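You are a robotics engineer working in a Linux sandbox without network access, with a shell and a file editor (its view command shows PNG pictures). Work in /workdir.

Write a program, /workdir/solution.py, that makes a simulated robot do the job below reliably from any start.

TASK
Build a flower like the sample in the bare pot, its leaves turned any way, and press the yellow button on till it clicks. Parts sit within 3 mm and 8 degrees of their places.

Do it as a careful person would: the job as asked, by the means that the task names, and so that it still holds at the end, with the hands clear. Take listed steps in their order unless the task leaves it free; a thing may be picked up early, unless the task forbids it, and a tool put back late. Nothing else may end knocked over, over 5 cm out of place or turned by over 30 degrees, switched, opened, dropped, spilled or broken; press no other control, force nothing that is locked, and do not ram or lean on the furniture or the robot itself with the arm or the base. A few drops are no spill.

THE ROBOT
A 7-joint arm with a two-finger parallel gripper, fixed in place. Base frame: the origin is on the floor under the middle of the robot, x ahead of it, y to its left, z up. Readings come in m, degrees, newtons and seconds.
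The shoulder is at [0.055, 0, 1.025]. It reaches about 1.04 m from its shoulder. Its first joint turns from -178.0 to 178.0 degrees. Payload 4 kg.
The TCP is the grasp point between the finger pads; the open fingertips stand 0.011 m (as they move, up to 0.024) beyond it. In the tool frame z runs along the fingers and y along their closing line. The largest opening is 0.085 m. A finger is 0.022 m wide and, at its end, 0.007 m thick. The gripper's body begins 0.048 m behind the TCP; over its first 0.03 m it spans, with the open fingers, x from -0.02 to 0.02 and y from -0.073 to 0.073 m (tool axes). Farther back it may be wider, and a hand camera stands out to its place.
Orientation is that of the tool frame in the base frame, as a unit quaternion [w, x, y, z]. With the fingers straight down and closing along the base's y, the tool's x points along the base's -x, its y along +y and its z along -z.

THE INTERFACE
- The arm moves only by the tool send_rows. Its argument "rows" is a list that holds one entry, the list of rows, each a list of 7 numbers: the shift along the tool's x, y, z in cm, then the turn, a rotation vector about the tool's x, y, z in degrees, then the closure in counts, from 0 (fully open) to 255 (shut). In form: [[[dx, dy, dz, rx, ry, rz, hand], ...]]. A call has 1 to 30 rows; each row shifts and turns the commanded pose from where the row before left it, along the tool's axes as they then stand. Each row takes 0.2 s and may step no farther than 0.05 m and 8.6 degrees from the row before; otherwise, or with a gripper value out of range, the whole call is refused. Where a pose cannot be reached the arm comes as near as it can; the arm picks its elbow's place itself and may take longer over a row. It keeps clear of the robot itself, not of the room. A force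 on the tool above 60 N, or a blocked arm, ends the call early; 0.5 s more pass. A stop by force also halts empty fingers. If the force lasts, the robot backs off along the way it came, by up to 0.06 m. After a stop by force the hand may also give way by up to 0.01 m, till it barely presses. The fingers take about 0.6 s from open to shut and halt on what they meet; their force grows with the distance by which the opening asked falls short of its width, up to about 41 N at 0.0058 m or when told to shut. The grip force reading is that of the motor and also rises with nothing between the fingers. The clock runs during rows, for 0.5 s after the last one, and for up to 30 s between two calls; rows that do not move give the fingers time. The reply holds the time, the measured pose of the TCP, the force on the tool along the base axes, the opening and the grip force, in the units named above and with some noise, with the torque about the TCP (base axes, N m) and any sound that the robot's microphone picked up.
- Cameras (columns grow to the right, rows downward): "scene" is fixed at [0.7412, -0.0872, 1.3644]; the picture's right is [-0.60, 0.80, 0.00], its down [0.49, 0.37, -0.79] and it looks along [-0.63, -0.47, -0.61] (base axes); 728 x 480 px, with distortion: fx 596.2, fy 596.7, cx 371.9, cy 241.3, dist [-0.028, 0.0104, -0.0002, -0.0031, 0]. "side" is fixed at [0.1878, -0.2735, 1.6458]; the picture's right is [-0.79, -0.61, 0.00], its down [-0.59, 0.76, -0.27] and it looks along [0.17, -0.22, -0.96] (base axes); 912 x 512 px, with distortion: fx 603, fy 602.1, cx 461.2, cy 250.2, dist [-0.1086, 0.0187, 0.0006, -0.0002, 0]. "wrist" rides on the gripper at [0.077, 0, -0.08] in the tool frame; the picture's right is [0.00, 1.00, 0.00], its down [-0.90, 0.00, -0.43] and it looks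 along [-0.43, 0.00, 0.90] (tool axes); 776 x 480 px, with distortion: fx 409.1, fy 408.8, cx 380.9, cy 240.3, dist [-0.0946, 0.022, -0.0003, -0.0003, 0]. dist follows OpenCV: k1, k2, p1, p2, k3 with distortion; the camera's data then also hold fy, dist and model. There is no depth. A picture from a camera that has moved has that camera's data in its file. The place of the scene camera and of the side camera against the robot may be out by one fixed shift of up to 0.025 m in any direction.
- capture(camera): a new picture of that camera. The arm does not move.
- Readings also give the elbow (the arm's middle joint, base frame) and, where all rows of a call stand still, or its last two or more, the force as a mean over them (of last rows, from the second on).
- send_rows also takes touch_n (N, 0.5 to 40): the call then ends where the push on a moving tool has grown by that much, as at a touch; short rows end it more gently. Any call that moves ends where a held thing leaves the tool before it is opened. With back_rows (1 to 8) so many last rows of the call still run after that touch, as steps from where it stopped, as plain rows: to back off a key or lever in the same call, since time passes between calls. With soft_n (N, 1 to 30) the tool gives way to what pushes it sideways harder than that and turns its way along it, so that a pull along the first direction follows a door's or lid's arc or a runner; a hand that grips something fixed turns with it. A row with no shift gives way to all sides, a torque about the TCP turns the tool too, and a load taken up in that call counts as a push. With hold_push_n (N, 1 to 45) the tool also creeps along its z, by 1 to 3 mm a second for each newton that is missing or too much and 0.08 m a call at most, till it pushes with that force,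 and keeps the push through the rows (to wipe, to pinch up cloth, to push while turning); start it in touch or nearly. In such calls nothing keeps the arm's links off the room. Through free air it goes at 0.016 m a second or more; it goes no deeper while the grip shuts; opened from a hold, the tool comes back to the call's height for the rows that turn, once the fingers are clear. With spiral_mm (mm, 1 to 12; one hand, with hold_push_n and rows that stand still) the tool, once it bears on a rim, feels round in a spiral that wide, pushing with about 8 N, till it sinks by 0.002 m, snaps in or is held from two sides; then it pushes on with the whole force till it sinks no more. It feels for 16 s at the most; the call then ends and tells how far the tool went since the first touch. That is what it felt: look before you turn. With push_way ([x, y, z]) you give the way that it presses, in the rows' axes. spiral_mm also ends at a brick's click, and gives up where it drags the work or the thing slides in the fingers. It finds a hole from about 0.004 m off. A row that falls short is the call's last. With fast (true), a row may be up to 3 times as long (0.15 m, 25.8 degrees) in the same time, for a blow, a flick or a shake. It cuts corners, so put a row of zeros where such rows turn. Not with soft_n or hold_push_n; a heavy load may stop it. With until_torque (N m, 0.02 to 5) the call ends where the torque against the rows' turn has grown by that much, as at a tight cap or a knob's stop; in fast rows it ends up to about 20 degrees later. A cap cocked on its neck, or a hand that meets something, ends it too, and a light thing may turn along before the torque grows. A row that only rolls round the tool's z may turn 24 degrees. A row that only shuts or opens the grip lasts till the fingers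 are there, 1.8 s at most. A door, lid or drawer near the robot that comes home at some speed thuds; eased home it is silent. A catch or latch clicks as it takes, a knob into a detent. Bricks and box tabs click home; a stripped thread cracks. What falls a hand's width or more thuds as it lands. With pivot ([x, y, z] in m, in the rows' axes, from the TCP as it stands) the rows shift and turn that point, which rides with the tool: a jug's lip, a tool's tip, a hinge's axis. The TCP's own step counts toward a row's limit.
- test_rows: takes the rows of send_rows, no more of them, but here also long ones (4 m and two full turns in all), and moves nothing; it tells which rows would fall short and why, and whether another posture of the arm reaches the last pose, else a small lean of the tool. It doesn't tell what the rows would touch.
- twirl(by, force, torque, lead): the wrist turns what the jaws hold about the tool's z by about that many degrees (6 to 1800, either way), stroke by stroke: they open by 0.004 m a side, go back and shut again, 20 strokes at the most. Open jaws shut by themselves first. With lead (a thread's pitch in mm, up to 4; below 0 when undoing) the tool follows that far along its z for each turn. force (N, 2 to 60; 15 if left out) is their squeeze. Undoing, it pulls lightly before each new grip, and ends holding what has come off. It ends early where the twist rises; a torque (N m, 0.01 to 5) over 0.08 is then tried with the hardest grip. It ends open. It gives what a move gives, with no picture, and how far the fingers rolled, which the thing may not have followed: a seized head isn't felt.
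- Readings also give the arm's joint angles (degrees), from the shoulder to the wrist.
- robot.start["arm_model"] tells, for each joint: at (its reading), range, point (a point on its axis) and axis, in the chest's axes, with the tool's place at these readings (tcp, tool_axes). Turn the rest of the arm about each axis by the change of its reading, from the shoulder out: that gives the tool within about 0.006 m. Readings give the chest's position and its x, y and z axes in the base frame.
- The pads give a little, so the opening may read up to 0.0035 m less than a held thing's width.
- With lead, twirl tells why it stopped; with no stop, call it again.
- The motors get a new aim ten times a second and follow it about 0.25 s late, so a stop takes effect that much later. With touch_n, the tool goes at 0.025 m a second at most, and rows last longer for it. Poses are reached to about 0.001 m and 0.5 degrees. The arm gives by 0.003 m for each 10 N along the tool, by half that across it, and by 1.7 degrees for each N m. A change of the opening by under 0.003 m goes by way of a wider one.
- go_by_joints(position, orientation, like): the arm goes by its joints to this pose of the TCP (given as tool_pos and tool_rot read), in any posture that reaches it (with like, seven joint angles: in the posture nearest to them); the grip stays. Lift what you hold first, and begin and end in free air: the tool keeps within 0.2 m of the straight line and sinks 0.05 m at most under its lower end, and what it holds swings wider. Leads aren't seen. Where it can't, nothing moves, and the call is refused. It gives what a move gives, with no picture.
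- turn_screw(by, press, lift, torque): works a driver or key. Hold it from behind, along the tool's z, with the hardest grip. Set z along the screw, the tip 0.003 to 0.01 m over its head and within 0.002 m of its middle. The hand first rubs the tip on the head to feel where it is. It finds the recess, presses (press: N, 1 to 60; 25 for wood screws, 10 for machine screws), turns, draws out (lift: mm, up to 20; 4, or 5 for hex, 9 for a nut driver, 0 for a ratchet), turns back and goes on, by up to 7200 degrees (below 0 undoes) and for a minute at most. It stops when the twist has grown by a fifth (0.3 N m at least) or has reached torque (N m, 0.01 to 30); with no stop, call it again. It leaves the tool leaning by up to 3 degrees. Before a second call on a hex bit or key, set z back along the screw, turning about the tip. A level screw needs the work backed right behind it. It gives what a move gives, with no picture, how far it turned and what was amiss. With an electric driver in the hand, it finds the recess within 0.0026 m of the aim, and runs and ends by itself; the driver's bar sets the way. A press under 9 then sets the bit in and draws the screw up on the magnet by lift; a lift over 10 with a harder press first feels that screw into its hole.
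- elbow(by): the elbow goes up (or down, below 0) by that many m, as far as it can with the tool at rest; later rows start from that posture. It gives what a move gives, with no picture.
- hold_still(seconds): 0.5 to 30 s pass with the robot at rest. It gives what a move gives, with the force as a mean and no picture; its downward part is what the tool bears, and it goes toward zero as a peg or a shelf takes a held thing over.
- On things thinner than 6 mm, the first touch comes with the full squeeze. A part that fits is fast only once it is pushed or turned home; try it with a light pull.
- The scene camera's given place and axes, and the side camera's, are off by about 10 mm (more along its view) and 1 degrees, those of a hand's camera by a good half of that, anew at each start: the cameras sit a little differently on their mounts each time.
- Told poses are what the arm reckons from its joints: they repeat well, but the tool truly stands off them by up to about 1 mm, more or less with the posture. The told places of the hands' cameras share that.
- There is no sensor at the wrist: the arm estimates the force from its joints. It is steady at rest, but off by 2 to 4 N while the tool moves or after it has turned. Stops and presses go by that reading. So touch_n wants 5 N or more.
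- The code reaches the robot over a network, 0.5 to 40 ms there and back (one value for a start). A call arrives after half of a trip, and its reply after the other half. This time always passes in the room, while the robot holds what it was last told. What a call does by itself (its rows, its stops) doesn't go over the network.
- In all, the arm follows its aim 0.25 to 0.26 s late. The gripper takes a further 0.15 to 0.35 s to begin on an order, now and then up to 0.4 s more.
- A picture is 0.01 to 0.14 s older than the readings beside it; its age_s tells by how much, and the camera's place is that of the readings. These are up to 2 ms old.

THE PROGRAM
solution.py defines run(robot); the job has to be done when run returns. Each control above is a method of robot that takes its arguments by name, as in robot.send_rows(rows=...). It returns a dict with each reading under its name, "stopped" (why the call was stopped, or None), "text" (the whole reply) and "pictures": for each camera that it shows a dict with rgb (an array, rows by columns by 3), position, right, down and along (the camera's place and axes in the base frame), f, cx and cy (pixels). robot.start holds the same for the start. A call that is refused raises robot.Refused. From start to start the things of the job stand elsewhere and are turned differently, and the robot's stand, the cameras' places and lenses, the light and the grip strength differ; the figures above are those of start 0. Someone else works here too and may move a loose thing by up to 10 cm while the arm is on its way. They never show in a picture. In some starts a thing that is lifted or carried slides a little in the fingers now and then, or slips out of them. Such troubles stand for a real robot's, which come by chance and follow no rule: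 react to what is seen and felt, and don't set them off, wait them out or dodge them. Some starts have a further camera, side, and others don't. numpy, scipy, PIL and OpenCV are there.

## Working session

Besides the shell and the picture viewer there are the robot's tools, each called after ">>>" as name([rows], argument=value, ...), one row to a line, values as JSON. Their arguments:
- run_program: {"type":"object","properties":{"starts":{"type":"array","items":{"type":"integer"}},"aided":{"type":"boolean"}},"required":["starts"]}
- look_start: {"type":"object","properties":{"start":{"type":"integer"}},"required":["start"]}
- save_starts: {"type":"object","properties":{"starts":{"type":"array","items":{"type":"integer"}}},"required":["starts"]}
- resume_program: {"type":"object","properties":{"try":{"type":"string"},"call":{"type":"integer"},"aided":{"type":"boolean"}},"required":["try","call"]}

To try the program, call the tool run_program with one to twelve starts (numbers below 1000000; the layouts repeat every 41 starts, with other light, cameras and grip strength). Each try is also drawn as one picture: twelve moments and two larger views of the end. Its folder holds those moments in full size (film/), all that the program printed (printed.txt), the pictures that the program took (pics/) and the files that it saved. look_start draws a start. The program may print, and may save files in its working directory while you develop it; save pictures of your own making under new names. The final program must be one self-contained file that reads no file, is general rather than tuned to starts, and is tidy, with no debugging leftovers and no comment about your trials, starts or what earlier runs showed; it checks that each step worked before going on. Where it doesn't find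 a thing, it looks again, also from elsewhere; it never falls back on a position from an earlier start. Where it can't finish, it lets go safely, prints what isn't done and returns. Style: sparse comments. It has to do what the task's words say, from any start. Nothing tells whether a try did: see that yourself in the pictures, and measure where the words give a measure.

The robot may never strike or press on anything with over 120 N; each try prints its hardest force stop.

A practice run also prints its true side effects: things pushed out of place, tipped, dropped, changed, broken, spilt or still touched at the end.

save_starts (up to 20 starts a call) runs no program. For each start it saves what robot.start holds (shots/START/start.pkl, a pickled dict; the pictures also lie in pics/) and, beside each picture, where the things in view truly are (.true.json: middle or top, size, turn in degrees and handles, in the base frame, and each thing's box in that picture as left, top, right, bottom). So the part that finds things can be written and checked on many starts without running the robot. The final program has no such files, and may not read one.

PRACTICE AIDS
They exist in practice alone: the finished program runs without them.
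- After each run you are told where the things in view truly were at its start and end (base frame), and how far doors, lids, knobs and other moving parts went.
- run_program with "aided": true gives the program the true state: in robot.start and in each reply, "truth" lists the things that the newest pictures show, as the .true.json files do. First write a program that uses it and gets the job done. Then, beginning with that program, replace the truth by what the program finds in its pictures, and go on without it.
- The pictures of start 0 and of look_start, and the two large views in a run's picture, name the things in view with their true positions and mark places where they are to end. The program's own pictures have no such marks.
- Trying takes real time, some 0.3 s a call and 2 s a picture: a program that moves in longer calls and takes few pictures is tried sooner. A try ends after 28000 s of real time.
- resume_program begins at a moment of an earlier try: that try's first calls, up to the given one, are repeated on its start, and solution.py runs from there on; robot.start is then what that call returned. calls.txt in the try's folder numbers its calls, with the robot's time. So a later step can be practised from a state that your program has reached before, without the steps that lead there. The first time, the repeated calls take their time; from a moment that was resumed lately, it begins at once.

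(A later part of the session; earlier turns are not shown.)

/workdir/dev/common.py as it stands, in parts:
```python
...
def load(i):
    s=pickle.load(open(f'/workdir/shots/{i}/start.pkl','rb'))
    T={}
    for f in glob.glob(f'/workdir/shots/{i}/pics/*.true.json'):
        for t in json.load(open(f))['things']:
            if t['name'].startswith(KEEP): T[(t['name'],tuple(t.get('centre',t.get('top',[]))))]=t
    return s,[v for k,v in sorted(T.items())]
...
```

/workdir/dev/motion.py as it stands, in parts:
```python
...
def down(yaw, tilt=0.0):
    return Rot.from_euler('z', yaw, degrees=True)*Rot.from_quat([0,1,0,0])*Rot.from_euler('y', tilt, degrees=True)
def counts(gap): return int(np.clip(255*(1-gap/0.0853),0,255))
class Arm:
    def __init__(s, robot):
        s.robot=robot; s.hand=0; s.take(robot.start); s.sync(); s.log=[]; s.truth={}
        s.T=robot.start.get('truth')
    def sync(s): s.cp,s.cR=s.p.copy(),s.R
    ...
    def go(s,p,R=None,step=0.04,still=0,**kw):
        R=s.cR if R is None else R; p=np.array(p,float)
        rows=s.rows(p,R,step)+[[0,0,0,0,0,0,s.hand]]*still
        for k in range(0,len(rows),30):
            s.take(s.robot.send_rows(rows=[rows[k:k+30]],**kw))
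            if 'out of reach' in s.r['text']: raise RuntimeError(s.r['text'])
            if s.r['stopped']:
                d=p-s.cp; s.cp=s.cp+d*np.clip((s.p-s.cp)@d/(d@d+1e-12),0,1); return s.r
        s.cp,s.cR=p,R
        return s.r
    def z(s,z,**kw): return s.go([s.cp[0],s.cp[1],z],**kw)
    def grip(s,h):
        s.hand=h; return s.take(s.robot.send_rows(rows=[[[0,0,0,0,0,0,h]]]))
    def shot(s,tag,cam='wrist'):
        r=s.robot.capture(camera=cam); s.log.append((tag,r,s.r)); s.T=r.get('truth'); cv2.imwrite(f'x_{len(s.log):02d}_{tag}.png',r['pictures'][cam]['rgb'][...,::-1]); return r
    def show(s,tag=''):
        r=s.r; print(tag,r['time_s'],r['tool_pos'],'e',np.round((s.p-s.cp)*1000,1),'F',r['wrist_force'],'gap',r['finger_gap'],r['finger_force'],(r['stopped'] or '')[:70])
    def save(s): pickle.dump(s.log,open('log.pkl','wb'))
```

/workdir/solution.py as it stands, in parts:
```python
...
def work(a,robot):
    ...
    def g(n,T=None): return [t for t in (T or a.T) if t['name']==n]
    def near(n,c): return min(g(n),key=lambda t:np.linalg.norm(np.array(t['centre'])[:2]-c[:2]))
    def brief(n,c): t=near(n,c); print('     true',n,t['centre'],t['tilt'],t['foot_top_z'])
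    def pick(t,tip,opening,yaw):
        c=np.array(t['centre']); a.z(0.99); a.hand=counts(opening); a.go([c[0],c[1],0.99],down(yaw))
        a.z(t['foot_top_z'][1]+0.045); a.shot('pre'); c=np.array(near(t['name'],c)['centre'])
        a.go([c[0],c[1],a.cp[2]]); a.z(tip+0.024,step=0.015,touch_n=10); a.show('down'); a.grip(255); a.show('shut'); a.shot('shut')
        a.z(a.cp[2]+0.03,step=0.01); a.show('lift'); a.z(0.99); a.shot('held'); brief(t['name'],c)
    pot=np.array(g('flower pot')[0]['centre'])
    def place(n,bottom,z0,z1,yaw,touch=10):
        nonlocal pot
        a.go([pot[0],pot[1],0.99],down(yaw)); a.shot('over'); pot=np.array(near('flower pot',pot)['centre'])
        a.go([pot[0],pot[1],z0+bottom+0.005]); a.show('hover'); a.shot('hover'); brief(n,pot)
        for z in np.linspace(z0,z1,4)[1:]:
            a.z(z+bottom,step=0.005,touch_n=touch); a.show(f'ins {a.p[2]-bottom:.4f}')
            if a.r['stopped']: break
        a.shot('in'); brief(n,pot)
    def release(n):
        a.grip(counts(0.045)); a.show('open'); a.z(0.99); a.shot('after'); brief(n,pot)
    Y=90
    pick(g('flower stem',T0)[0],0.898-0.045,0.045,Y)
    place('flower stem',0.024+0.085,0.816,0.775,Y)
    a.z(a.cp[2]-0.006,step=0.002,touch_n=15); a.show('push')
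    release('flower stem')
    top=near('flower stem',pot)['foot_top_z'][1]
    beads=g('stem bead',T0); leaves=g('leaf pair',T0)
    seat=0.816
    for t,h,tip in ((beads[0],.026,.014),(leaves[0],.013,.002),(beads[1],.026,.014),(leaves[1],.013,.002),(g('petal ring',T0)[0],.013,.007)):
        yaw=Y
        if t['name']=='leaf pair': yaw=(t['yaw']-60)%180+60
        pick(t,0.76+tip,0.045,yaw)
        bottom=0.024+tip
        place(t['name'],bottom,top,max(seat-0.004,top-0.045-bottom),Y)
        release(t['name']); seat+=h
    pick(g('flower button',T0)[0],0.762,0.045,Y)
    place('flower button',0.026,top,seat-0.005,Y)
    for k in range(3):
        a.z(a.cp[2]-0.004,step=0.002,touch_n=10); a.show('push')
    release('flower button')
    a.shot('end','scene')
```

```bash
cd /workdir; python3 - <<'E'
import pickle,numpy as np
from scipy.spatial.transform import Rotation as Rot
L=pickle.load(open('runs/009_start6/log.pkl','rb'))
for tag,r,s in L[:26]:
    w,x,y,z=s['tool_rot']; R=Rot.from_quat([x,y,z,w])
    print(tag,s['time_s'],s['tool_pos'],np.round(np.degrees(R.apply([0,0,1])[:2]),1),s['joint angles'],s['moment'])
print(L[5][2]['text'])
E
```

```text
pre 4.8 [0.5036, -0.1897, 0.9438] [-0.2  0.3] [-17.6, 28.8, 9.0, 88.0, -5.0, 63.9, -62.5] [0.42, -0.22, -0.36]
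shut 10.6 [0.5039, -0.1894, 0.8778] [-0.  -0.2] [-17.4, 33.4, 8.9, 93.8, -5.9, 53.3, -61.8] [0.18, -0.46, 0.06]
held 13.3 [0.5041, -0.1895, 0.9906] [-0.  -0.2] [-17.7, 26.1, 8.5, 83.1, -3.8, 71.1, -63.7] [0.01, -0.42, -0.12]
over 14.9 [0.4895, -0.3849, 0.9894] [-0.1  0.1] [-36.8, 39.4, 11.0, 60.2, -7.0, 81.1, -43.8] [0.06, -0.35, 0.06]
hover 16.0 [0.4901, -0.3843, 0.9301] [-0.1 -0.1] [-36.3, 41.5, 10.9, 67.5, -7.4, 71.7, -43.3] [-0.01, -0.3, -0.03]
in 19.9 [0.4908, -0.3853, 0.8959] [-0.1 -0.1] [-36.3, 43.5, 10.8, 70.2, -8.0, 67.0, -42.9] [-0.15, -0.07, -0.19]
after 24.1 [0.4897, -0.3845, 0.9902] [-0.1 -0.2] [-36.3, 39.3, 11.8, 60.4, -7.4, 80.9, -43.7] [0.04, 0.26, 0.02]
pre 27.6 [0.5033, -0.4712, 0.84] [ 0.8 -1.9] [-41.6, 55.1, 11.8, 57.1, -9.7, 66.7, -38.3] [-1.05, -0.26, -0.07]
shut 30.9 [0.5046, -0.4735, 0.838] [ 1.4 -3.5] [-41.1, 54.4, 12.2, 59.1, -9.6, 63.9, -38.5] [-0.07, 0.12, 0.0]
held 33.6 [0.5007, -0.4641, 0.9967] [ 1.4 -3.3] [-41.2, 47.0, 13.4, 44.5, -8.7, 85.9, -39.8] [0.0, 0.11, -0.19]
over 34.8 [0.4887, -0.3815, 0.9916] [ 1.3 -3.4] [-33.8, 36.3, 13.8, 66.0, -6.9, 75.2, -44.1] [0.13, -0.15, -0.1]
hover 35.8 [0.4897, -0.3832, 0.9594] [ 1.3 -3.2] [-33.9, 37.9, 13.6, 69.1, -7.3, 70.8, -43.6] [0.11, -0.11, 0.02]
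in 37.9 [0.4911, -0.3853, 0.9402] [ 1.8 -3.6] [-33.9, 38.7, 13.5, 71.4, -7.7, 67.1, -43.2] [-0.07, 0.07, -0.15]
after 40.0 [0.4896, -0.3817, 0.9898] [ 1.5 -3.4] [-33.6, 36.5, 14.2, 65.9, -7.1, 75.1, -43.9] [-0.17, -0.15, -0.33]
pre 45.7 [0.447, -0.0982, 0.8] [ 1.2 -3.1] [-17.9, 33.2, -7.8, 116.1, 14.2, 29.9, 16.8] [0.01, -0.19, 0.03]
shut 49.2 [0.4481, -0.0992, 0.7851] [ 1.2 -3.3] [-17.2, 35.2, -6.9, 116.5, 15.0, 27.4, 16.1] [0.27, 0.16, -0.16]
held 52.1 [0.4427, -0.088, 0.9876] [ 1.2 -3.4] [-20.5, 14.2, -12.2, 101.9, 6.9, 62.5, 23.3] [-0.25, 0.26, -0.22]
over 55.5 [0.4892, -0.3803, 1.0041] [ 1.2 -3.2] [-32.5, 36.3, 16.5, 63.9, -8.5, 77.9, -42.9] [-0.26, 0.29, -0.16]
hover 56.5 [0.4899, -0.3836, 0.9615] [ 1.2 -3.3] [-32.5, 38.0, 16.2, 68.8, -8.9, 71.3, -42.3] [0.07, -0.03, 0.0]
in 59.6 [0.4915, -0.3866, 0.9312] [ 1.8 -3.2] [-33.8, 39.5, 14.1, 71.7, -8.6, 66.4, -42.5] [0.07, 0.2, -0.13]
after 62.0 [0.4892, -0.3808, 1.0013] [ 1.3 -3.4] [-33.1, 36.1, 15.1, 64.6, -7.5, 77.0, -43.7] [-0.03, 0.28, -0.3]
pre 65.4 [0.3666, -0.4714, 0.8451] [ 1.4 -3.2] [-48.5, 43.1, 14.4, 82.5, -11.8, 52.4, -24.4] [-0.03, 0.14, -0.29]
shut 69.4 [0.367, -0.4729, 0.8113] [ 1.4 -3.2] [-48.9, 46.0, 13.9, 83.8, -12.6, 48.2, -23.7] [0.28, -0.11, 0.0]
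held 72.5 [0.3628, -0.4622, 1.0034] [ 1.4 -3.3] [-47.1, 32.8, 17.1, 70.3, -9.1, 74.7, -26.8] [0.01, 0.17, -0.07]
over 73.8 [0.4893, -0.3809, 1.0014] [ 1.2 -3.3] [-32.3, 36.3, 16.7, 64.4, -8.5, 77.3, -43.0] [0.49, -0.18, -0.18]
hover 74.8 [0.4893, -0.3822, 0.9708] [ 1.4 -3.2] [-33.5, 37.3, 14.3, 68.1, -7.7, 72.4, -43.4] [0.24, 0.1, 0.02]
time_s: 19.9
tool_pos: [0.4908, -0.3853, 0.8959]
tool_rot: [-0.001, -0.706, 0.708, 0.0]
wrist_force: [0.3, 0.9, -1.4]
moment: [-0.15, -0.07, -0.19]
finger_gap: 0.0101
finger_force: 43.7
joint angles: [-36.3, 43.5, 10.8, 70.2, -8.0, 67.0, -42.9]
elbow: [0.291, -0.1771, 1.329]
joints allow a turn about the tool's z of: [160.0, -250.0]
chest position: [-0.0001, 0.0, 1.0248]
chest axes: [[1.0, 0.0, 0.0], [0.0, 1.0, 0.0], [0.0, 0.0, 1.0]]
stopped in row 3: the force on the tool changed by as much as was asked; the commanded pose now lies on the row's line, as far along as the tool got
```

```bash
cd /workdir; python3 - <<'E'
s=open('dev/motion.py').read()
s=s.replace("d=p-s.cp; s.cp=s.cp+d*np.clip((s.p-s.cp)@d/(d@d+1e-12),0,1); return s.r","d=p-s.cp; s.cp=s.cp+d*np.clip((s.p-s.cp)@d/(d@d+1e-12),0,1); s.cR=s.R; return s.r")
s=s.replace("""        s.cp,s.cR=p,R
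        return s.r""","""        s.cp,s.cR=p,R
        if not kw:
            s.cp=p+0.3*(s.p-p); s.cR=Rot.from_rotvec(0.3*(s.R*R.inv()).as_rotvec())*R
        return s.r
    def to(s,p,R=None,**kw):
        s.wp=np.array(p,float); s.wR=s.wR if R is None else R
        return s.go(s.wp,s.wR,**kw)""")
s=s.replace("return s.go([s.cp[0],s.cp[1],z],**kw)","return s.to([s.wp[0],s.wp[1],z],**kw)").replace("s.sync(); s.log=[]","s.sync(); s.wp,s.wR=s.p,s.R; s.log=[]")
s=s.replace("s.T=r.get('truth'); cv2.imwrite(f'x_{len(s.log):02d}_{tag}.png',r['pictures'][cam]['rgb'][...,::-1]); return r","s.T=r.get('truth'); return r")
s=s.replace("np.round((s.p-s.cp)*1000,1)","np.round((s.p-s.wp)*1000,1)")
s+='''
def hand_points(gap):
    g=gap/2
    boxes=[(-.011,.011,g+.008,.024),(-.011,.011,g+.016,.017),(-.02,.02,g+.04,-.018),(-.02,.02,max(.073,g+.04),-.045),(-.058,.105,.023,-.087),(-.04,.04,.04,-.1),(0,.082,.047,-.145)]
    return np.array([(x,y,z) for x0,x1,w,z in boxes for x in np.linspace(x0,x1,int((x1-x0)/.006)+2) for y in np.linspace(-w,w,int(w/.003)+2)])
def clearance(p,R,gap,obs):
    X=p+R.apply(hand_points(gap))
    return min(np.maximum(np.hypot(X[:,0]-x,X[:,1]-y)-r,X[:,2]-top).min() for x,y,r,top in obs)
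'''
open('dev/motion.py','w').write(s)
E
cat > dev/exp3.py <<'E'
def run(robot):
    try:
        a=Arm(robot); a.log.append(('start',robot.start,robot.start)); work(a,robot)
    finally: a.save()
def work(a,robot):
    W=[]
    def upd():
        for n in set(t['name'] for t in a.T):
            ts=[t for t in a.T if t['name']==n and 'centre' in t]
            for t in ts:
                old=[w for w in W if w['name']==n]
                two=n in('stem bead','leaf pair')
                if old:
                    o=min(old,key=lambda w:np.linalg.norm(np.subtract(w['centre'],t['centre'])))
                    if not two or len(old)==2 or np.linalg.norm(np.subtract(o['centre'],t['centre']))<.01: o.update(t); continue
                W.append(dict(t))
    def shot(tag,cam='wrist'): a.shot(tag,cam); upd()
    g=lambda n:[w for w in W if w['name']==n]
    xy=lambda t:np.array(t['centre'][:2])
    bear=lambda c:np.degrees(np.arctan2(c[1],c[0]-.055))
    def obs(skip):
        o=[]
        for w in W:
            if w is skip: continue
            if w['name']=='sample flower': o+=[(*xy(w),.047,.909),(*xy(w),.014,.927)]
            elif 'size' in w and 'foot_top_z' in w: o.append((*xy(w),max(w['size'][:2])/2*(.7 if 'leaf' in w['name'] else 1),w['foot_top_z'][1]))
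        return o
    def best(c,z,gap,skip,yaws=None):
        if yaws is None: yaws=bear(c)+180+np.arange(-140,141,10)
        sc=[(min(clearance(np.array([*c,z]),down(y),gap,obs(skip)),.02)-1e-5*abs((y-bear(c))%360-180),y) for y in yaws if abs((y-bear(c))%360-180)<165]
        return max(sc)
    upd(); P=g('flower pot')[0]
    def view(c,yaw,tilt,dist,tag,z=.816):
        R=down(yaw,tilt); ray=R.apply([-.3,0,.954]); a.to(np.array([*c,z])-dist*ray-R.apply([.077,0,-.08]),R,still=1); shot(tag)
    c=xy(P); a.z(1.05)
    for db in (0,-22,22):
        cc=Rot.from_euler('z',db,degrees=True).apply([*c,0])[:2]; view(cc,bear(cc)+180,0,.40,'survey',.76)
    for dy,tilt,dist in ((0,0,.27),(120,0,.27),(-120,0,.27),(-90,-25,.29),(90,-25,.29),(90,25,.29),(0,0,.4)):
        try: view(xy(P),bear(xy(P))+180+dy,tilt,dist,'cal')
        except RuntimeError as e: print('reach',dy,tilt); a.sync()
    def brief(t): print('     true',t['name'],t['centre'],t['tilt'],t['foot_top_z'])
    def pick(t,tip,opening):
        for k in range(3):
            c=xy(t); yaws=[t['yaw'],t['yaw']+180] if t['name']=='leaf pair' else None
            cl,yaw=best(c,tip+.024,opening,t,yaws); print('== pick',t['name'],'clear',round(cl,3))
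            a.z(max(a.wp[2],1.0)); a.hand=counts(opening); a.to([*c,1.0],down(yaw)); shot('above')
            if np.linalg.norm(xy(t)-c)>.004: print('MOVED'); continue
            a.z(t['foot_top_z'][1]+0.05,still=1); shot('pre')
            if np.linalg.norm(xy(t)-c)>.004: print('MOVED'); continue
            break
        a.z(tip+0.024,step=0.015,touch_n=8); a.show('down')
        if a.r['stopped']: a.z(a.p[2]+.001)
        a.grip(255); a.show('shut'); shot('shut'); t0=np.array(t['centre'])-a.p
        a.z(a.wp[2]+0.03,step=0.01); a.z(max(.975,a.wp[2]+.1-.03),still=1); shot('held'); print('   slide',np.round((np.array(t['centre'])-a.p-t0)*1000),t['tilt'],a.r['finger_gap'],a.r['stopped'])
        if a.r['finger_gap']<.005: raise RuntimeError('lost')
        return t0
    def place(t,t0,z0,z1):
        bottom=-t0[2]+t['size'][2]/2
        for k in range(3):
            c=xy(P); cl,yaw=best(c,z1+bottom,.045,P if t['name']=='flower stem' else g('flower stem')[0]); R=down(yaw)
            off=R.apply([-.035,.0,0])[:2] if t['name']!='leaf pair' else R.apply([-.02,.03,0])[:2]
            a.to([*(c+off),max(a.wp[2],.99)],R); shot('over')
            a.z(z0+bottom+.012,still=1); shot('beside')
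            if np.linalg.norm(xy(P)-c)<.004: break
            print('MOVED pot')
        print('   slide',np.round((np.array(t['centre'])-a.p-t0)*1000),t['tilt'],a.r['finger_gap'],a.r['stopped'])
        if a.r['finger_gap']<.005: raise RuntimeError('lost')
        d=xy(t)-a.p[:2]; d=d if np.linalg.norm(d)>.0012 else 0*d
        a.to([*(c-d),z0+bottom+0.004],still=1); a.show('hover'); shot('hover')
        a.z(z1+bottom,step=0.005,touch_n=8); a.show(f'ins {a.p[2]-bottom:.4f} want {z1:.4f}')
        return bottom
    def release(t):
        a.grip(counts(0.04)); a.z(a.wp[2]+.01); a.z(.965,still=1); shot('after'); brief(t)
    S=g('flower stem')[0]
    t0=pick(S,0.898-0.045,0.04); place(S,t0,.816,.783); release(S)
    a.to(a.wp,Rot.from_euler('z',70,degrees=True)*a.wR,still=1); shot('planted')
    beads=g('stem bead'); leaves=g('leaf pair'); seat=0.816; top=.916
    for t,h,tip in ((beads[0],.026,.016),(leaves[0],.013,.003),(beads[1],.026,.012),(leaves[1],.013,.003),(g('petal ring')[0],.013,.005)):
        t0=pick(t,0.76+tip,0.04); place(t,t0,top,max(seat-0.002,top-0.046-.024-tip)); release(t); seat+=h
    t=g('flower button')[0]; t0=pick(t,0.762,0.04); place(t,t0,top,seat-0.002)
    for k in range(7):
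        a.z(a.cp[2]-0.002,touch_n=30); a.show('push')
    release(t); shot('end','scene')
E
cat dev/motion.py dev/exp3.py > solution.py
```

```text
(no output)
```

>>> run_program(starts=[6,3], aided=true)

```text
start 6: the program crashed; ended at 41 s after 21 calls; force stops 0; side effects: none; picture: runs/010_start6/film.png
truly, at the start (base frame, m): flower pot middle [0.49, -0.385, 0.788], turned -83.0 degrees; flower stem middle [0.504, -0.19, 0.833], turned -81.0 degrees; stem bead middle [0.502, -0.468, 0.773], turned 9.0 degrees; leaf pair middle [0.442, -0.092, 0.766], turned 18.0 degrees; stem bead middle [0.364, -0.467, 0.773], turned -175.0 degrees; leaf pair middle [0.348, -0.357, 0.766], turned -175.0 degrees; petal ring middle [0.375, -0.614, 0.766], turned -26.0 degrees; flower button middle [0.373, -0.178, 0.769], turned 114.0 degrees; drying block middle [0.504, -0.19, 0.774], turned -81.0 degrees; flat paintbrush middle [0.628, -0.297, 0.772], turned 0.0 degrees; water pot middle [0.693, -0.066, 0.8], turned 180.0 degrees; clay heart middle [0.694, -0.216, 0.774], turned 180.0 degrees; grape middle [0.767, 0.016, 0.807], turned 180.0 degrees; grape middle [0.754, 0.033, 0.799], turned 180.0 degrees; clay flower middle [0.749, -0.319, 0.789], turned 180.0 degrees
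truly, at the end (base frame, m): flower pot middle [0.49, -0.385, 0.788], turned -83.0 degrees; flower stem middle [0.504, -0.19, 0.833], turned -81.0 degrees; stem bead middle [0.502, -0.468, 0.773], turned 9.0 degrees; leaf pair middle [0.442, -0.092, 0.766], turned 18.0 degrees; stem bead middle [0.364, -0.467, 0.773], turned -175.0 degrees; leaf pair middle [0.348, -0.357, 0.766], turned -175.0 degrees; petal ring middle [0.375, -0.614, 0.766], turned -26.0 degrees; flower button middle [0.373, -0.178, 0.769], turned 114.0 degrees; sample flower middle [0.509, -0.556, 0.843], turned -101.0 degrees; flat paintbrush middle [0.628, -0.297, 0.772], turned 0.0 degrees; silver bottle flip lid middle [0.82, -0.33, 0.872], turned to -0.0 degrees (shut 0.0, open 150.0); paint cap middle [0.821, -0.331, 0.861], turned 180.0 degrees; drying block middle [0.504, -0.19, 0.774], turned -81.0 degrees; clay flower middle [0.749, -0.319, 0.789], turned 180.0 degrees; clay heart middle [0.694, -0.216, 0.774], turned 180.0 degrees; silver paint bottle middle [0.821, -0.331, 0.819], turned 180.0 degrees
truly, parts that move: silver bottle flip lid turns from 0 (shut) to 150 (open) degrees: -0 at the start, -0 to -0 on the way, -0 at the end; stone taupe bottle flip lid turns from 0 (shut) to 150 (open) degrees: -0 at the start, -0 to -0 on the way, -0 at the end
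   EXTRA {'out of reach, approached as far as the arm can': 'row 6 (row 6: joint 6 at its end (1 is at the shoulder); short by 0.004 m and 4.0 degrees)'}
reach 90 -25
   EXTRA {'out of reach, approached as far as the arm can': 'row 15 (row 15: joint 6 at its end (1 is at the shoulder); short by 0.004 m and 3.0 degrees)'}
reach 0 0
== pick flower stem clear 0.02
   EXTRA {'out of reach, approached as far as the arm can': 'row 1 (row 1: joint 6 at its end (1 is at the shoulder); short by 0.005 m and 3.0 degrees)'}
Traceback (most recent call last):
  File "solution.py", line 60, in run
    a=Arm(robot); a.log.append(('start',robot.start,robot.start)); work(a,robot)
                                                                   ~~~~^^^^^^^^^
  File "solution.py", line 132, in work
    t0=pick(S,0.898-0.045,0.04); place(S,t0,.816,.783); release(S)
  File "solution.py", line 103, in pick
    a.z(max(a.wp[2],1.0)); a.hand=counts(opening); a.to([*c,1.0],down(yaw)); shot('above')
    ~~~^^^^^^^^^^^^^^^^^^
  File "solution.py", line 42, in z
    def z(s,z,**kw): return s.to([s.wp[0],s.wp[1],z],**kw)
                            ~~~~^^^^^^^^^^^^^^^^^^^^^^^^^^
  File "solution.py", line 41, in to
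    return s.go(s.wp,s.wR,**kw)
           ~~~~^^^^^^^^^^^^^^^^
  File "solution.py", line 32, in go
    if 'out of reach' in s.r['text']: raise RuntimeError(s.r['text'])
                                      ^^^^^^^^^^^^^^^^^^^^^^^^^^^^^^^
RuntimeError: time_s: 41.0
tool_pos: [0.5192, -0.4141, 1.1143]
tool_rot: [0.002, 0.942, -0.335, 0.008]
wrist_force: [-5.2, -5.1, -4.2]
moment: [0.85, -0.95, -0.27]
finger_gap: 0.085
finger_force: 0.0
joint angles: [-44.1, 53.0, -21.2, 10.8, 18.8, 115.8, 0.6]
elbow: [0.296, -0.2369, 1.28]
out of reach, approached as far as the arm can: row 1 (row 1: joint 6 at its end (1 is at the shoulder); short by 0.005 m and 3.0 degrees)
joints allow a turn about the tool's z of: [170.0, -170.0]
chest position: [-0.0001, 0.0, 1.0248]
chest axes: [[1.0, 0.0, 0.0], [0.0, 1.0, 0.0], [0.0, 0.0, 1.0]]

start 3: the program crashed; ended at 5 s after 2 calls; force stops 0; side effects: none; picture: runs/010_start3/film.png
truly, at the start (base frame, m): flower pot middle [0.76, 0.077, 0.788], turned -142.0 degrees; flower stem middle [0.649, 0.143, 0.833], turned -51.0 degrees; stem bead middle [0.665, 0.013, 0.773], turned 119.0 degrees; leaf pair middle [0.46, 0.13, 0.766], turned 42.0 degrees; stem bead middle [0.567, 0.007, 0.773], turned 85.0 degrees; leaf pair middle [0.56, 0.08, 0.766], turned 41.0 degrees; petal ring middle [0.753, -0.106, 0.766], turned 42.0 degrees; flower button middle [0.565, 0.238, 0.769], turned -15.0 degrees; drying block middle [0.649, 0.143, 0.774], turned -51.0 degrees; sample flower middle [0.893, -0.036, 0.843], turned -38.0 degrees
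truly, at the end (base frame, m): flower pot middle [0.76, 0.077, 0.788], turned -142.0 degrees; flower stem middle [0.649, 0.143, 0.833], turned -51.0 degrees; stem bead middle [0.665, 0.013, 0.773], turned 119.0 degrees; leaf pair middle [0.46, 0.13, 0.766], turned 42.0 degrees; stem bead middle [0.567, 0.007, 0.773], turned 85.0 degrees; leaf pair middle [0.56, 0.08, 0.766], turned 41.0 degrees; petal ring middle [0.753, -0.106, 0.766], turned 42.0 degrees; flower button middle [0.565, 0.238, 0.769], turned -15.0 degrees; drying block middle [0.649, 0.143, 0.774], turned -51.0 degrees; sample flower middle [0.893, -0.036, 0.843], turned -38.0 degrees; flat paintbrush middle [0.795, 0.235, 0.772], turned 45.0 degrees; clay heart middle [0.785, 0.338, 0.774], turned -135.0 degrees; clay flower middle [0.897, 0.305, 0.789], turned -135.0 degrees; silver bottle flip lid middle [0.955, 0.347, 0.872], turned to -0.0 degrees (shut 0.0, open 150.0); paint cap middle [0.955, 0.347, 0.861], turned -135.0 degrees
truly, parts that move: silver bottle flip lid turns from 0 (shut) to 150 (open) degrees: -0 at the start, -0 to -0 on the way, -0 at the end
   EXTRA {'out of reach, approached as far as the arm can': 'row 16 (row 16: joint 4, 6 at its end (1 is at the shoulder); short by 0.005 m and 3.0 degrees)'}
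Traceback (most recent call last):
  File "solution.py", line 60, in run
    a=Arm(robot); a.log.append(('start',robot.start,robot.start)); work(a,robot)
                                                                   ~~~~^^^^^^^^^
  File "solution.py", line 94, in work
    cc=Rot.from_euler('z',db,degrees=True).apply([*c,0])[:2]; view(cc,bear(cc)+180,0,.40,'survey',.76)
                                                              ~~~~^^^^^^^^^^^^^^^^^^^^^^^^^^^^^^^^^^^^
  File "solution.py", line 91, in view
    R=down(yaw,tilt); ray=R.apply([-.3,0,.954]); a.to(np.array([*c,z])-dist*ray-R.apply([.077,0,-.08]),R,still=1); shot(tag)
                                                 ~~~~^^^^^^^^^^^^^^^^^^^^^^^^^^^^^^^^^^^^^^^^^^^^^^^^^^^^^^^^^^^^
  File "solution.py", line 41, in to
    return s.go(s.wp,s.wR,**kw)
           ~~~~^^^^^^^^^^^^^^^^
  File "solution.py", line 32, in go
    if 'out of reach' in s.r['text']: raise RuntimeError(s.r['text'])
                                      ^^^^^^^^^^^^^^^^^^^^^^^^^^^^^^^
RuntimeError: time_s: 5.1
tool_pos: [0.7094, 0.0392, 1.0578]
tool_rot: [-0.001, 0.871, -0.491, 0.0]
wrist_force: [1.0, -2.2, -3.0]
moment: [0.44, 0.33, 0.23]
finger_gap: 0.0851
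finger_force: 0.0
joint angles: [3.5, 60.9, 9.1, 2.7, -9.1, 116.4, -61.9]
elbow: [0.428, 0.017, 1.228]
out of reach, approached as far as the arm can: row 16 (row 16: joint 4, 6 at its end (1 is at the shoulder); short by 0.005 m and 3.0 degrees)
joints allow a turn about the tool's z of: [110.0, -230.0]
chest position: [0.0001, -0.0001, 1.0248]
chest axes: [[1.0, 0.0, 0.0], [0.0, 1.0, 0.0], [0.0, 0.0, 1.0]]
```

```bash
cd /workdir; ls runs; cat runs/*_start3/printed.txt | cut -c1-135 | grep -v -e ^shut -e ^hover | sed 's/stopped in row.*/STOP/' | head -60
```

```text
002_start1
005_start9
006_start9
007_start6
008_start6
009_start6
010_start3
010_start6
   EXTRA {'out of reach, approached as far as the arm can': 'row 16 (row 16: joint 4, 6 at its end (1 is at the shoulder); short by 0.0
Traceback (most recent call last):
  File "solution.py", line 60, in run
    a=Arm(robot); a.log.append(('start',robot.start,robot.start)); work(a,robot)
                                                                   ~~~~^^^^^^^^^
  File "solution.py", line 94, in work
    cc=Rot.from_euler('z',db,degrees=True).apply([*c,0])[:2]; view(cc,bear(cc)+180,0,.40,'survey',.76)
                                                              ~~~~^^^^^^^^^^^^^^^^^^^^^^^^^^^^^^^^^^^^
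  File "solution.py", line 91, in view
    R=down(yaw,tilt); ray=R.apply([-.3,0,.954]); a.to(np.array([*c,z])-dist*ray-R.apply([.077,0,-.08]),R,still=1); shot(tag)
                                                 ~~~~^^^^^^^^^^^^^^^^^^^^^^^^^^^^^^^^^^^^^^^^^^^^^^^^^^^^^^^^^^^^
  File "solution.py", line 41, in to
    return s.go(s.wp,s.wR,**kw)
           ~~~~^^^^^^^^^^^^^^^^
  File "solution.py", line 32, in go
    if 'out of reach' in s.r['text']: raise RuntimeError(s.r['text'])
                                      ^^^^^^^^^^^^^^^^^^^^^^^^^^^^^^^
RuntimeError: time_s: 5.1
tool_pos: [0.7094, 0.0392, 1.0578]
tool_rot: [-0.001, 0.871, -0.491, 0.0]
wrist_force: [1.0, -2.2, -3.0]
moment: [0.44, 0.33, 0.23]
finger_gap: 0.0851
finger_force: 0.0
joint angles: [3.5, 60.9, 9.1, 2.7, -9.1, 116.4, -61.9]
elbow: [0.428, 0.017, 1.228]
out of reach, approached as far as the arm can: row 16 (row 16: joint 4, 6 at its end (1 is at the shoulder); short by 0.005 m and 3.0 
joints allow a turn about the tool's z of: [110.0, -230.0]
chest position: [0.0001, -0.0001, 1.0248]
chest axes: [[1.0, 0.0, 0.0], [0.0, 1.0, 0.0], [0.0, 0.0, 1.0]]
```

```bash
cd /workdir; cat > dev/a_head.py <<'E'
"""Builds the toy flower: stem into the pot, bead, leaves, bead, leaves, petals, button."""
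from dataclasses import dataclass, field

import cv2
import numpy as np
from scipy.optimize import least_squares
from scipy.spatial.transform import Rotation as Rot

UP = np.array([0.0, 0.0, 1.0])

# The arm and the hand (m).
SHOULDER = np.array([0.055, 0.0, 1.025])
UPPER_ARM, FOREARM, WRIST_TO_TCP = 0.4208, 0.3144, 0.3095
TIP, PALM, HALF_PAD, FULL_GAP = 0.024, 0.048, 0.011, 0.0853
EYE = np.array([0.077, 0.0, -0.08])


class Trouble(Exception):
    """A step did not work out."""


def unit(v):
    return v / np.linalg.norm(v, axis=-1, keepdims=True)


def wrap(degrees):
    return (degrees + 180) % 360 - 180


def heading(degrees):
    return np.array([np.cos(np.radians(degrees)), np.sin(np.radians(degrees)), 0.0])


def bearing(p):
    return np.degrees(np.arctan2(p[1] - SHOULDER[1], p[0] - SHOULDER[0]))


def apart(a, b):
    return float(np.hypot(a[0] - b[0], a[1] - b[1]))


def at_height(p, z):
    return np.array([p[0], p[1], z])

E
cat > dev/b_arm.py <<'E'

def orient(yaw, pitch=0.0, roll=0.0):
    """Fingers down, the hand's camera towards yaw, the fingertips swung under it by pitch."""
    return Rot.from_euler("ZYX", [yaw, -pitch, 180 + roll], degrees=True)


def angles(R):
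    yaw, pitch, roll = R.as_euler("ZYX", degrees=True)
    return np.array([yaw, -pitch, wrap(roll - 180)])


def strain(p, R):
    """Below 1 where the arm reaches the pose with its elbow up; the less, the easier."""
    w = p - R.apply([0, 0, WRIST_TO_TCP]) - SHOULDER
    d = np.linalg.norm(w)
    if not 0.27 < d < UPPER_ARM + FOREARM:
        return 2.0
    slope = np.arcsin(w[2] / d) - np.arccos((d * d + FOREARM**2 - UPPER_ARM**2) / (2 * d * FOREARM))
    forearm = R.inv().apply(np.cos(slope) * unit(w * [1, 1, 0]) + np.sin(slope) * UP)
    bend = np.degrees(np.arccos(forearm[2]))
    twist = max(abs(np.degrees(np.arctan2(forearm[1], forearm[0]))), abs(wrap(angles(R)[0] - bearing(w + SHOULDER))))
    return max((d - 0.62) / 0.1, (bend - 82) / 30, (34 - bend) / 22, twist / 150)


def hand_outline(gap):
    """Points on the underside of the fingers, the knuckles, the body and the cameras."""
    g = gap / 2
    slabs = [(-0.011, 0.011, g + 0.008, TIP), (-0.011, 0.011, g + 0.016, 0.017), (-0.014, 0.014, g + 0.018, 0.0),
             (-0.02, 0.02, g + 0.04, -0.018), (-0.02, 0.02, max(0.073, g + 0.04), -0.045),
             (-0.058, 0.105, 0.023, -0.087), (-0.058, 0.105, 0.04, -0.12), (-0.042, 0.082, 0.047, -0.145),
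             (-0.042, 0.082, 0.047, -0.175), (-0.045, 0.045, 0.045, -0.21)]
    return np.array([(x, y, z) for x0, x1, w, z in slabs
                     for x in np.linspace(x0, x1, int((x1 - x0) / 0.008) + 2)
                     for y in np.linspace(-w, w, int(w / 0.004) + 2)])


def clearance(points, columns):
    """The least distance from the points to upright columns (x, y, radius, top)."""
    if not len(columns):
        return 1.0
    x, y, radius, top = np.array(columns).T[:, :, None]
    return float(np.maximum(np.hypot(points[:, 0] - x, points[:, 1] - y) - radius, points[:, 2] - top).min())


class Arm:
    """Moves the tool to poses in the base frame and keeps track of the commanded pose."""

    def __init__(self, robot):
        self.robot, self.closure, self.heard = robot, 0, ""
        self.note(robot.start)
        if self.gap < FULL_GAP - 0.004:
            self.closure = 255
        self.resync()

    def note(self, reply):
        w, x, y, z = reply["tool_rot"]
        self.reply, self.p, self.R = reply, np.array(reply["tool_pos"]), Rot.from_quat([x, y, z, w])
        self.gap = reply["finger_gap"]
        self.force = np.array(reply.get("mean force", reply["wrist_force"]))
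        self.heard += reply["text"].lower()

    def resync(self):
        self.aim_p, self.aim_R = self.p, self.R
        self.goal_p, self.goal_R = self.p, self.R

    def path(self, p, R, step):
        """Poses to p, R that swing the wrist round the robot and never wind joint 7 past its end."""
        def state(q, Q, twist):
            w = q - Q.apply([0, 0, WRIST_TO_TCP])
            yaw, pitch, roll = angles(Q)
            return np.array([apart(w, SHOULDER), bearing(w), w[2], twist + wrap(yaw - bearing(w) - twist), pitch, roll])

        a = state(self.aim_p, self.aim_R, np.clip(self.reply["joint angles"][6], -60, 60))
        b = state(p, R, 0.0)
        b[1] = a[1] + wrap(b[1] - a[1])
        n = 1
        while True:
            s = a + np.linspace(0, 1, n + 1)[:, None] * (b - a)
            Rs = Rot.from_euler("ZYX", np.c_[s[:, 1] + s[:, 3], -s[:, 4], 180 + s[:, 5]], degrees=True)
            swing = np.radians(s[:, 1])
            ps = np.c_[SHOULDER[0] + s[:, 0] * np.cos(swing), SHOULDER[1] + s[:, 0] * np.sin(swing), s[:, 2]]
            ps += Rs.apply([0, 0, WRIST_TO_TCP])
            excess = max(np.linalg.norm(np.diff(ps, axis=0), axis=1).max() / step,
                         np.degrees((Rs[:-1].inv() * Rs[1:]).magnitude()).max() / 8.2)
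            if excess <= 1:
                return ps, Rs
            n = max(n + 1, int(n * excess))

    def go(self, p, R=None, step=0.045, rest=0, touch=None):
        """Returns whether the tool got there, and was not stopped on the way."""
        p, R = np.array(p, float), self.goal_R if R is None else R
        self.goal_p, self.goal_R = p, R
        ps, Rs = self.path(p, R, step)
        back = Rs[:-1].inv()
        rows = np.c_[100 * back.apply(np.diff(ps, axis=0)), (back * Rs[1:]).as_rotvec(degrees=True)].tolist()
        rows = [row + [self.closure] for row in rows + [[0.0] * 6] * rest]
        options = {"touch_n": touch} if touch else {}
        for k in range(0, len(rows), 30):
            self.note(self.robot.send_rows(rows=[rows[k:k + 30]], **options))
            if "out of reach" in self.reply["text"]:
                self.resync()
                raise Trouble("a pose was out of reach")
            if self.reply["stopped"]:
                line = p - ps[0]
                along = ps[0] + line * np.clip((self.p - ps[0]) @ line / (line @ line + 1e-12), 0, 1)
                self.aim_p = along if np.linalg.norm(along - self.p) < 0.002 else self.p
                self.aim_R = self.R
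                return False
        # In free air the readings slowly pull the reckoned command back to the truth.
        gain = 0.0 if touch else 0.3 if np.linalg.norm(self.p - p) < 0.002 else 0.8
        self.aim_p = p + gain * (self.p - p)
        self.aim_R = Rot.from_rotvec(gain * (self.R * R.inv()).as_rotvec()) * R
        return True

    def to_height(self, z, **options):
        return self.go(at_height(self.goal_p, z), **options)

    def set_gap(self, gap):
        """Takes effect with the next move."""
        self.closure = int(round(np.clip(255 * (1 - gap / FULL_GAP), 0, 255)))

    def grip(self, gap):
        self.set_gap(gap)
        self.note(self.robot.send_rows(rows=[[[0.0] * 6 + [self.closure]]]))

E
cat > dev/exp3.py <<'E'
import pickle
LOG=[]
def run(robot):
    try:
        a=Arm(robot); LOG.append(('start',robot.start,robot.start)); work(a,robot)
    finally: pickle.dump(LOG,open('log.pkl','wb'))
def work(a,robot):
    W=[]
    def upd(T):
        for t in T:
            if 'centre' not in t: continue
            n=t['name']; old=[w for w in W if w['name']==n]
            if old:
                o=min(old,key=lambda w:np.linalg.norm(np.subtract(w['centre'],t['centre'])))
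                two=n in('stem bead','leaf pair')
                if two and len(old)==2:
                    same=[w for w in old if np.linalg.norm(np.subtract(w['centre'],t['centre']))<.004]
                    o=same[0] if same else next((w for w in old if w.get('cur')),o)
                if not two or len(old)==2 or np.linalg.norm(np.subtract(o['centre'],t['centre']))<.01: o.update(t); continue
            W.append(dict(t))
    def shot(tag,cam='wrist'):
        r=robot.capture(camera=cam); LOG.append((tag,r,a.reply)); upd(r['truth'])
    def show(tag):
        r=a.reply; ex={k:v for k,v in r.items() if k not in ('stopped','time_s','tool_pos','tool_rot','wrist_force','moment','finger_gap','finger_force','joint angles','elbow',"joints allow a turn about the tool's z of",'chest position','chest axes','text','pictures','truth','mean force') and not k.startswith('stopped in')}
        print(tag,np.round((a.p-a.goal_p)*1000,1),'F',a.force,'gap',a.gap,'STOP' if r['stopped'] else '',ex or '')
    g=lambda n:[w for w in W if w['name']==n]
    xy=lambda t:np.array(t['centre'][:2])
    def obs(skip):
        o=[]
        for w in W:
            if any(w is s for s in skip): continue
            if w['name']=='sample flower': o+=[(*xy(w),.047,.909),(*xy(w),.014,.927)]
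            elif 'size' in w and 'foot_top_z' in w: o.append((*xy(w),max(w['size'][:2])/2*(.7 if 'leaf' in w['name'] else 1),w['foot_top_z'][1]))
        return o
    H=hand_outline(.04)
    def gp(pitch): return np.array([-min(.006,.0004*pitch),0,TIP])
    def best(c,z,zt,pitch,skip,yaws=None):
        if yaws is None: yaws=bearing(c)+np.arange(-140,141,10)
        out=[(-9,0)]; O=obs(skip)
        for y in yaws:
            R=orient(y,pitch); p=at_height(c,z)-R.apply(gp(pitch)); st=max(strain(p,R),strain(at_height(p,zt),R))
            if st<1: out.append((min(clearance(p+R.apply(H),O),.02)-.01*max(st-.5,0)-1e-6*abs(wrap(y-bearing(c))),y))
        return max(out)
    upd(robot.start['truth']); P=g('flower pot')[0]
    e0=a.reply['elbow']; a.note(robot.elbow(by=0.25)); print('elbow',e0,a.reply['elbow'],a.reply['joint angles']); a.resync()
    def view(c,R,dist,tag,z=.816,ray=(-.35,0,.937)):
        p=at_height(c,z)-dist*R.apply(ray)-R.apply(EYE)
        if strain(p,R)>1 or p[2]<.965: return False
        a.go(p,R,rest=1); shot(tag); return True
    c=xy(P)
    for db in (0,-20,20):
        cc=SHOULDER+heading(bearing(c)+db)*min(apart(c,SHOULDER)-.03,.68); print(view(cc,orient(bearing(cc),25),.40,'survey',.76,(-.43,0,.903)),end=' ')
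    for psi,out,side in ((0,0,0),(110,0,22),(110,0,-22),(0,25,0),(-110,0,22),(-110,0,-22)):
        c=xy(P); b=bearing(c)
        for more in range(0,40,5):
            R=Rot.from_rotvec(heading(b-90)*(out+more)+heading(b)*side,degrees=True)*orient(b+psi)
            if any(view(c,R,d,'cal') for d in (.25,.27,.29,.32)): print(more,end=' '); break
    print()
    def brief(t): print('     true',t['name'],t['centre'],t['tilt'],t['foot_top_z'])
    def pick(t,tip,zt,zplace,prefer):
        t['cur']=True
        for k in range(3):
            c=xy(t); yaws=[t['yaw'],t['yaw']+180] if t['name']=='leaf pair' else None
            opts=[]
            for pitch in (0,10,20,26,32,38):
                z=tip+(HALF_PAD+gp(pitch)[0])*np.sin(np.radians(pitch))
                s1,yaw=best(c,z,zt,pitch,[t],yaws); s2,_=best(xy(P),zplace,zt,pitch,[t,P,S]+done)
                opts.append((s1+s2-.0002*abs(pitch-prefer),pitch,yaw,z))
            sc,pitch,yaw,z=max(opts); print('== pick',t['name'],'score',round(sc,3),'pitch',pitch,'r',round(apart(c,SHOULDER),2))
            R=orient(yaw,pitch); p=at_height(c,z)-R.apply(gp(pitch))
            a.to_height(max(a.goal_p[2],.975)); a.set_gap(.04); a.go(at_height(p,.975),R); shot('above')
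            if apart(xy(t),c)>.004: print('MOVED'); continue
            a.to_height(t['foot_top_z'][1]+0.045,rest=1); shot('pre')
            if apart(xy(t),c)>.004: print('MOVED'); continue
            break
        ok=a.go(p,step=0.015,touch=8); show('down')
        if not ok: a.to_height(a.p[2]+.001)
        a.grip(0); show('shut'); shot('shut'); t0=a.R.inv().apply(np.array(t['centre'])-a.p)
        a.to_height(a.goal_p[2]+0.03,step=0.01); a.to_height(zt,rest=1); shot('held'); slide(t,t0)
        return t0,pitch
    def slide(t,t0):
        d=np.round((a.R.inv().apply(np.array(t['centre'])-a.p)-t0)*1000)
        if abs(d).max()>1 or t['tilt']>1 or a.reply['stopped']: print('   SLIDE',d,t['tilt'],a.gap,a.reply['stopped'])
        if a.gap<.005:
            a.note(robot.hold_still(seconds=2)); shot('lost','scene'); shot('lost'); brief(t); raise RuntimeError('lost')
    def place(t,t0,pitch,z0,z1):
        h=t['size'][2]/2
        for k in range(3):
            c=xy(P); cl,yaw=best(c,max(z1,.83),a.goal_p[2],pitch,[t,P,S]+done); R=orient(yaw,pitch)
            off=heading(yaw)*-.035 if t['name']!='leaf pair' else heading(yaw)*-.01+heading(yaw+90)*.035
            if t is S: off=off*.3
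            p=at_height(c,z0+h)-R.apply(t0)
            a.go(at_height(p+off,a.goal_p[2]),R); shot('over')
            a.to_height(p[2]+.012,rest=1); shot('beside')
            if apart(xy(P),c)<.004: break
            print('MOVED pot'); a.to_height(1.0)
        slide(t,t0)
        t1=a.R.inv().apply(np.array(t['centre'])-a.p)
        if np.linalg.norm(t1-t0)>.0015: t0=t1
        p=at_height(c,z0+h)-R.apply(t0)
        a.go(p+.004*UP,rest=1); shot('hover')
        if t is not S and pitch<25: z1=max(z1,z1+(.916+.003)-(p[2]+z1-z0+PALM))
        a.go(p+(z1-z0)*UP,step=0.005,touch=8); show(f'ins want {z1:.4f}')
    def release(t):
        a.grip(0.04); a.to_height(a.p[2]+.01); a.to_height(.965,rest=1); shot('after'); brief(t); t['cur']=False; done.append(t)
    S=g('flower stem')[0]; done=[]
    t0,pitch=pick(S,0.898-0.045,1.05,.87,0); place(S,t0,pitch,.816,.783); release(S)
    beads=g('stem bead'); leaves=g('leaf pair'); seat=0.816; top=.916
    for t,h,tip,pref in ((beads[0],.026,.008,26),(leaves[0],.013,.003,0),(beads[1],.026,.008,0),(leaves[1],.013,.003,0),(g('petal ring')[0],.013,.005,0)):
        t0,pitch=pick(t,0.76+tip,.975,seat+tip,pref); place(t,t0,pitch,top,seat-0.002); release(t); seat+=h
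    t=g('flower button')[0]; t0,pitch=pick(t,0.762,.975,seat,0); place(t,t0,pitch,top,seat-0.002)
    for k in range(6):
        a.to_height(a.aim_p[2]-0.002,touch=30); show('push')
    release(t); shot('end','scene')
E
cat dev/a_head.py dev/b_arm.py dev/exp3.py > solution.py
```

```text
(no output)
```

>>> run_program(starts=[8], aided=true)

```text
start 8: the program ran to its end; ended at 172 s after 180 calls; force stops 0; side effects: none; picture: runs/011_start8/film.png
truly, at the start (base frame, m): flower pot middle [0.658, 0.034, 0.788], turned 86.0 degrees; flower stem middle [0.596, 0.183, 0.833], turned -51.0 degrees; stem bead middle [0.759, -0.066, 0.773], turned 72.0 degrees; leaf pair middle [0.538, 0.074, 0.766], turned -130.0 degrees; stem bead middle [0.739, -0.128, 0.773], turned 19.0 degrees; leaf pair middle [0.525, 0.242, 0.766], turned 49.0 degrees; petal ring middle [0.856, -0.189, 0.766], turned -84.0 degrees; flower button middle [0.613, -0.059, 0.769], turned 110.0 degrees; drying block middle [0.596, 0.183, 0.774], turned -51.0 degrees
truly, at the end (base frame, m): flower pot middle [0.658, 0.034, 0.788], turned 86.0 degrees; flower stem middle [0.658, 0.034, 0.851], turned -66.0 degrees; stem bead middle [0.658, 0.034, 0.829], turned 51.0 degrees; leaf pair middle [0.658, 0.034, 0.848], turned -177.0 degrees; stem bead middle [0.659, 0.034, 0.868], turned 35.0 degrees; leaf pair middle [0.658, 0.034, 0.887], turned 3.0 degrees; petal ring middle [0.658, 0.034, 0.9], turned -48.0 degrees; flower button middle [0.658, 0.034, 0.917], turned 91.0 degrees; drying block middle [0.596, 0.183, 0.774], turned -51.0 degrees; sample flower middle [0.85, 0.03, 0.843], turned -37.0 degrees; flat paintbrush middle [0.795, 0.235, 0.772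], turned 45.0 degrees; clay heart middle [0.785, 0.338, 0.774], turned -135.0 degrees; clay flower middle [0.897, 0.305, 0.789], turned -135.0 degrees; water pot middle [0.678, 0.443, 0.8], turned -135.0 degrees; silver bottle flip lid middle [0.955, 0.347, 0.872], turned to -0.0 degrees (shut 0.0, open 150.0)
truly, parts that move: silver bottle flip lid turns from 0 (shut) to 150 (open) degrees: -0 at the start, -0 to -0 on the way, -0 at the end
elbow [0.1961, -0.0969, 1.4111] [0.1729, -0.055, 1.427] [-22.5, 18.0, -47.7, 85.2, 13.3, 82.6, 154.5]
True True True 0 0 0 0 0 0 
== pick flower stem score 0.038 pitch 10 r 0.57
down [-0.1  0.2 -0.4] F [ 2.5 -0.6 -1.4] gap 0.0405  
shut [-0.1  0.2 -0.3] F [ 2.83  0.63 -1.55] gap 0.0101  
ins want 0.7830 [0.7 0.2 2.6] F [-1.5  0.6  3.7] gap 0.0101  
     true flower stem [0.658, 0.034, 0.851] 0 [0.786, 0.916]
== pick stem bead score 0.038 pitch 26 r 0.71
down [-0.2 -0.   0. ] F [-0.2 -0.3 -0.4] gap 0.0395  
shut [-0.2 -0.   0. ] F [-0.62  0.54 -0.69] gap 0.022  
ins want 0.8140 [0.1 0.2 1.7] F [0.6 0.1 3. ] gap 0.022  
     true stem bead [0.658, 0.034, 0.829] 0 [0.816, 0.842]
== pick leaf pair score 0.037 pitch 10 r 0.49
down [-0.3  0.1 -0.3] F [0.8 0.8 0.6] gap 0.0401  
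shut [-0.3 -0.  -0.4] F [0.86 1.27 0.94] gap 0.0207  
ins want 0.8434 [ 0.5 -0.4  0.6] F [ 0.2 -0.5  2.8] gap 0.0207  
     true leaf pair [0.659, 0.034, 0.848] 0 [0.842, 0.855]
== pick stem bead score 0.036 pitch 20 r 0.7
down [ 0.2 -0.4 -0.1] F [-1.8 -1.7  0.1] gap 0.0405  
shut [ 0.2 -0.4 -0.2] F [-1.81 -2.   -0.64] gap 0.0213  
ins want 0.8530 [1.1 0.1 1.6] F [-2.  -0.5  2.6] gap 0.0213  
     true stem bead [0.659, 0.035, 0.868] 0 [0.855, 0.881]
== pick leaf pair score 0.037 pitch 0 r 0.53
down [-0.8 -0.4 -0.1] F [-0.2 -0.1  1.3] gap 0.0405  
shut [-0.3 -0.3  0.3] F [0.06 0.33 0.6 ] gap 0.0207  
ins want 0.8790 [0.8 0.7 2.1] F [-0.8 -2.   2.6] gap 0.0207  
     true leaf pair [0.659, 0.035, 0.887] 0 [0.881, 0.894]
== pick petal ring score 0.032 pitch 32 r 0.82
down [ 0.3  0.5 -0.1] F [-0.1  2.3 -1.2] gap 0.0405  
shut [0.4 0.5 0.6] F [-0.26  1.95  0.08] gap 0.0268  
ins want 0.8920 [ 0.3 -0.1  2.4] F [-0.4  0.1  5.5] gap 0.0268  
     true petal ring [0.658, 0.034, 0.9] 0 [0.894, 0.907]
== pick flower button score 0.031 pitch 32 r 0.56
down [ 0.1 -0.1 -0.7] F [-0.8  1.5  0. ] gap 0.0401  
shut [ 0.2 -0.3 -0.6] F [-1.07  2.4   1.14] gap 0.026  
ins want 0.9050 [0.4 0.6 2.4] F [0.  1.2 3.4] gap 0.026  {'heard': 'snap'}
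push [0.9 0.6 4.3] F [-1.5 -1.   6.7] gap 0.026  
push [1.3 0.9 6.3] F [-0.2  0.1  7.1] gap 0.026  
push [2.1 1.  8.3] F [-1.1  0.6 10.1] gap 0.026  
push [ 2.6  1.2 10.1] F [ 0.   0.4 14.3] gap 0.026  
push [ 3.6  0.5 11.6] F [-1.8  1.5 15.5] gap 0.026  
push [ 3.9 -0.  13.1] F [ 1.7 -0.8 16.4] gap 0.0256  
     true flower button [0.658, 0.034, 0.917] 0 [0.908, 0.926]
```

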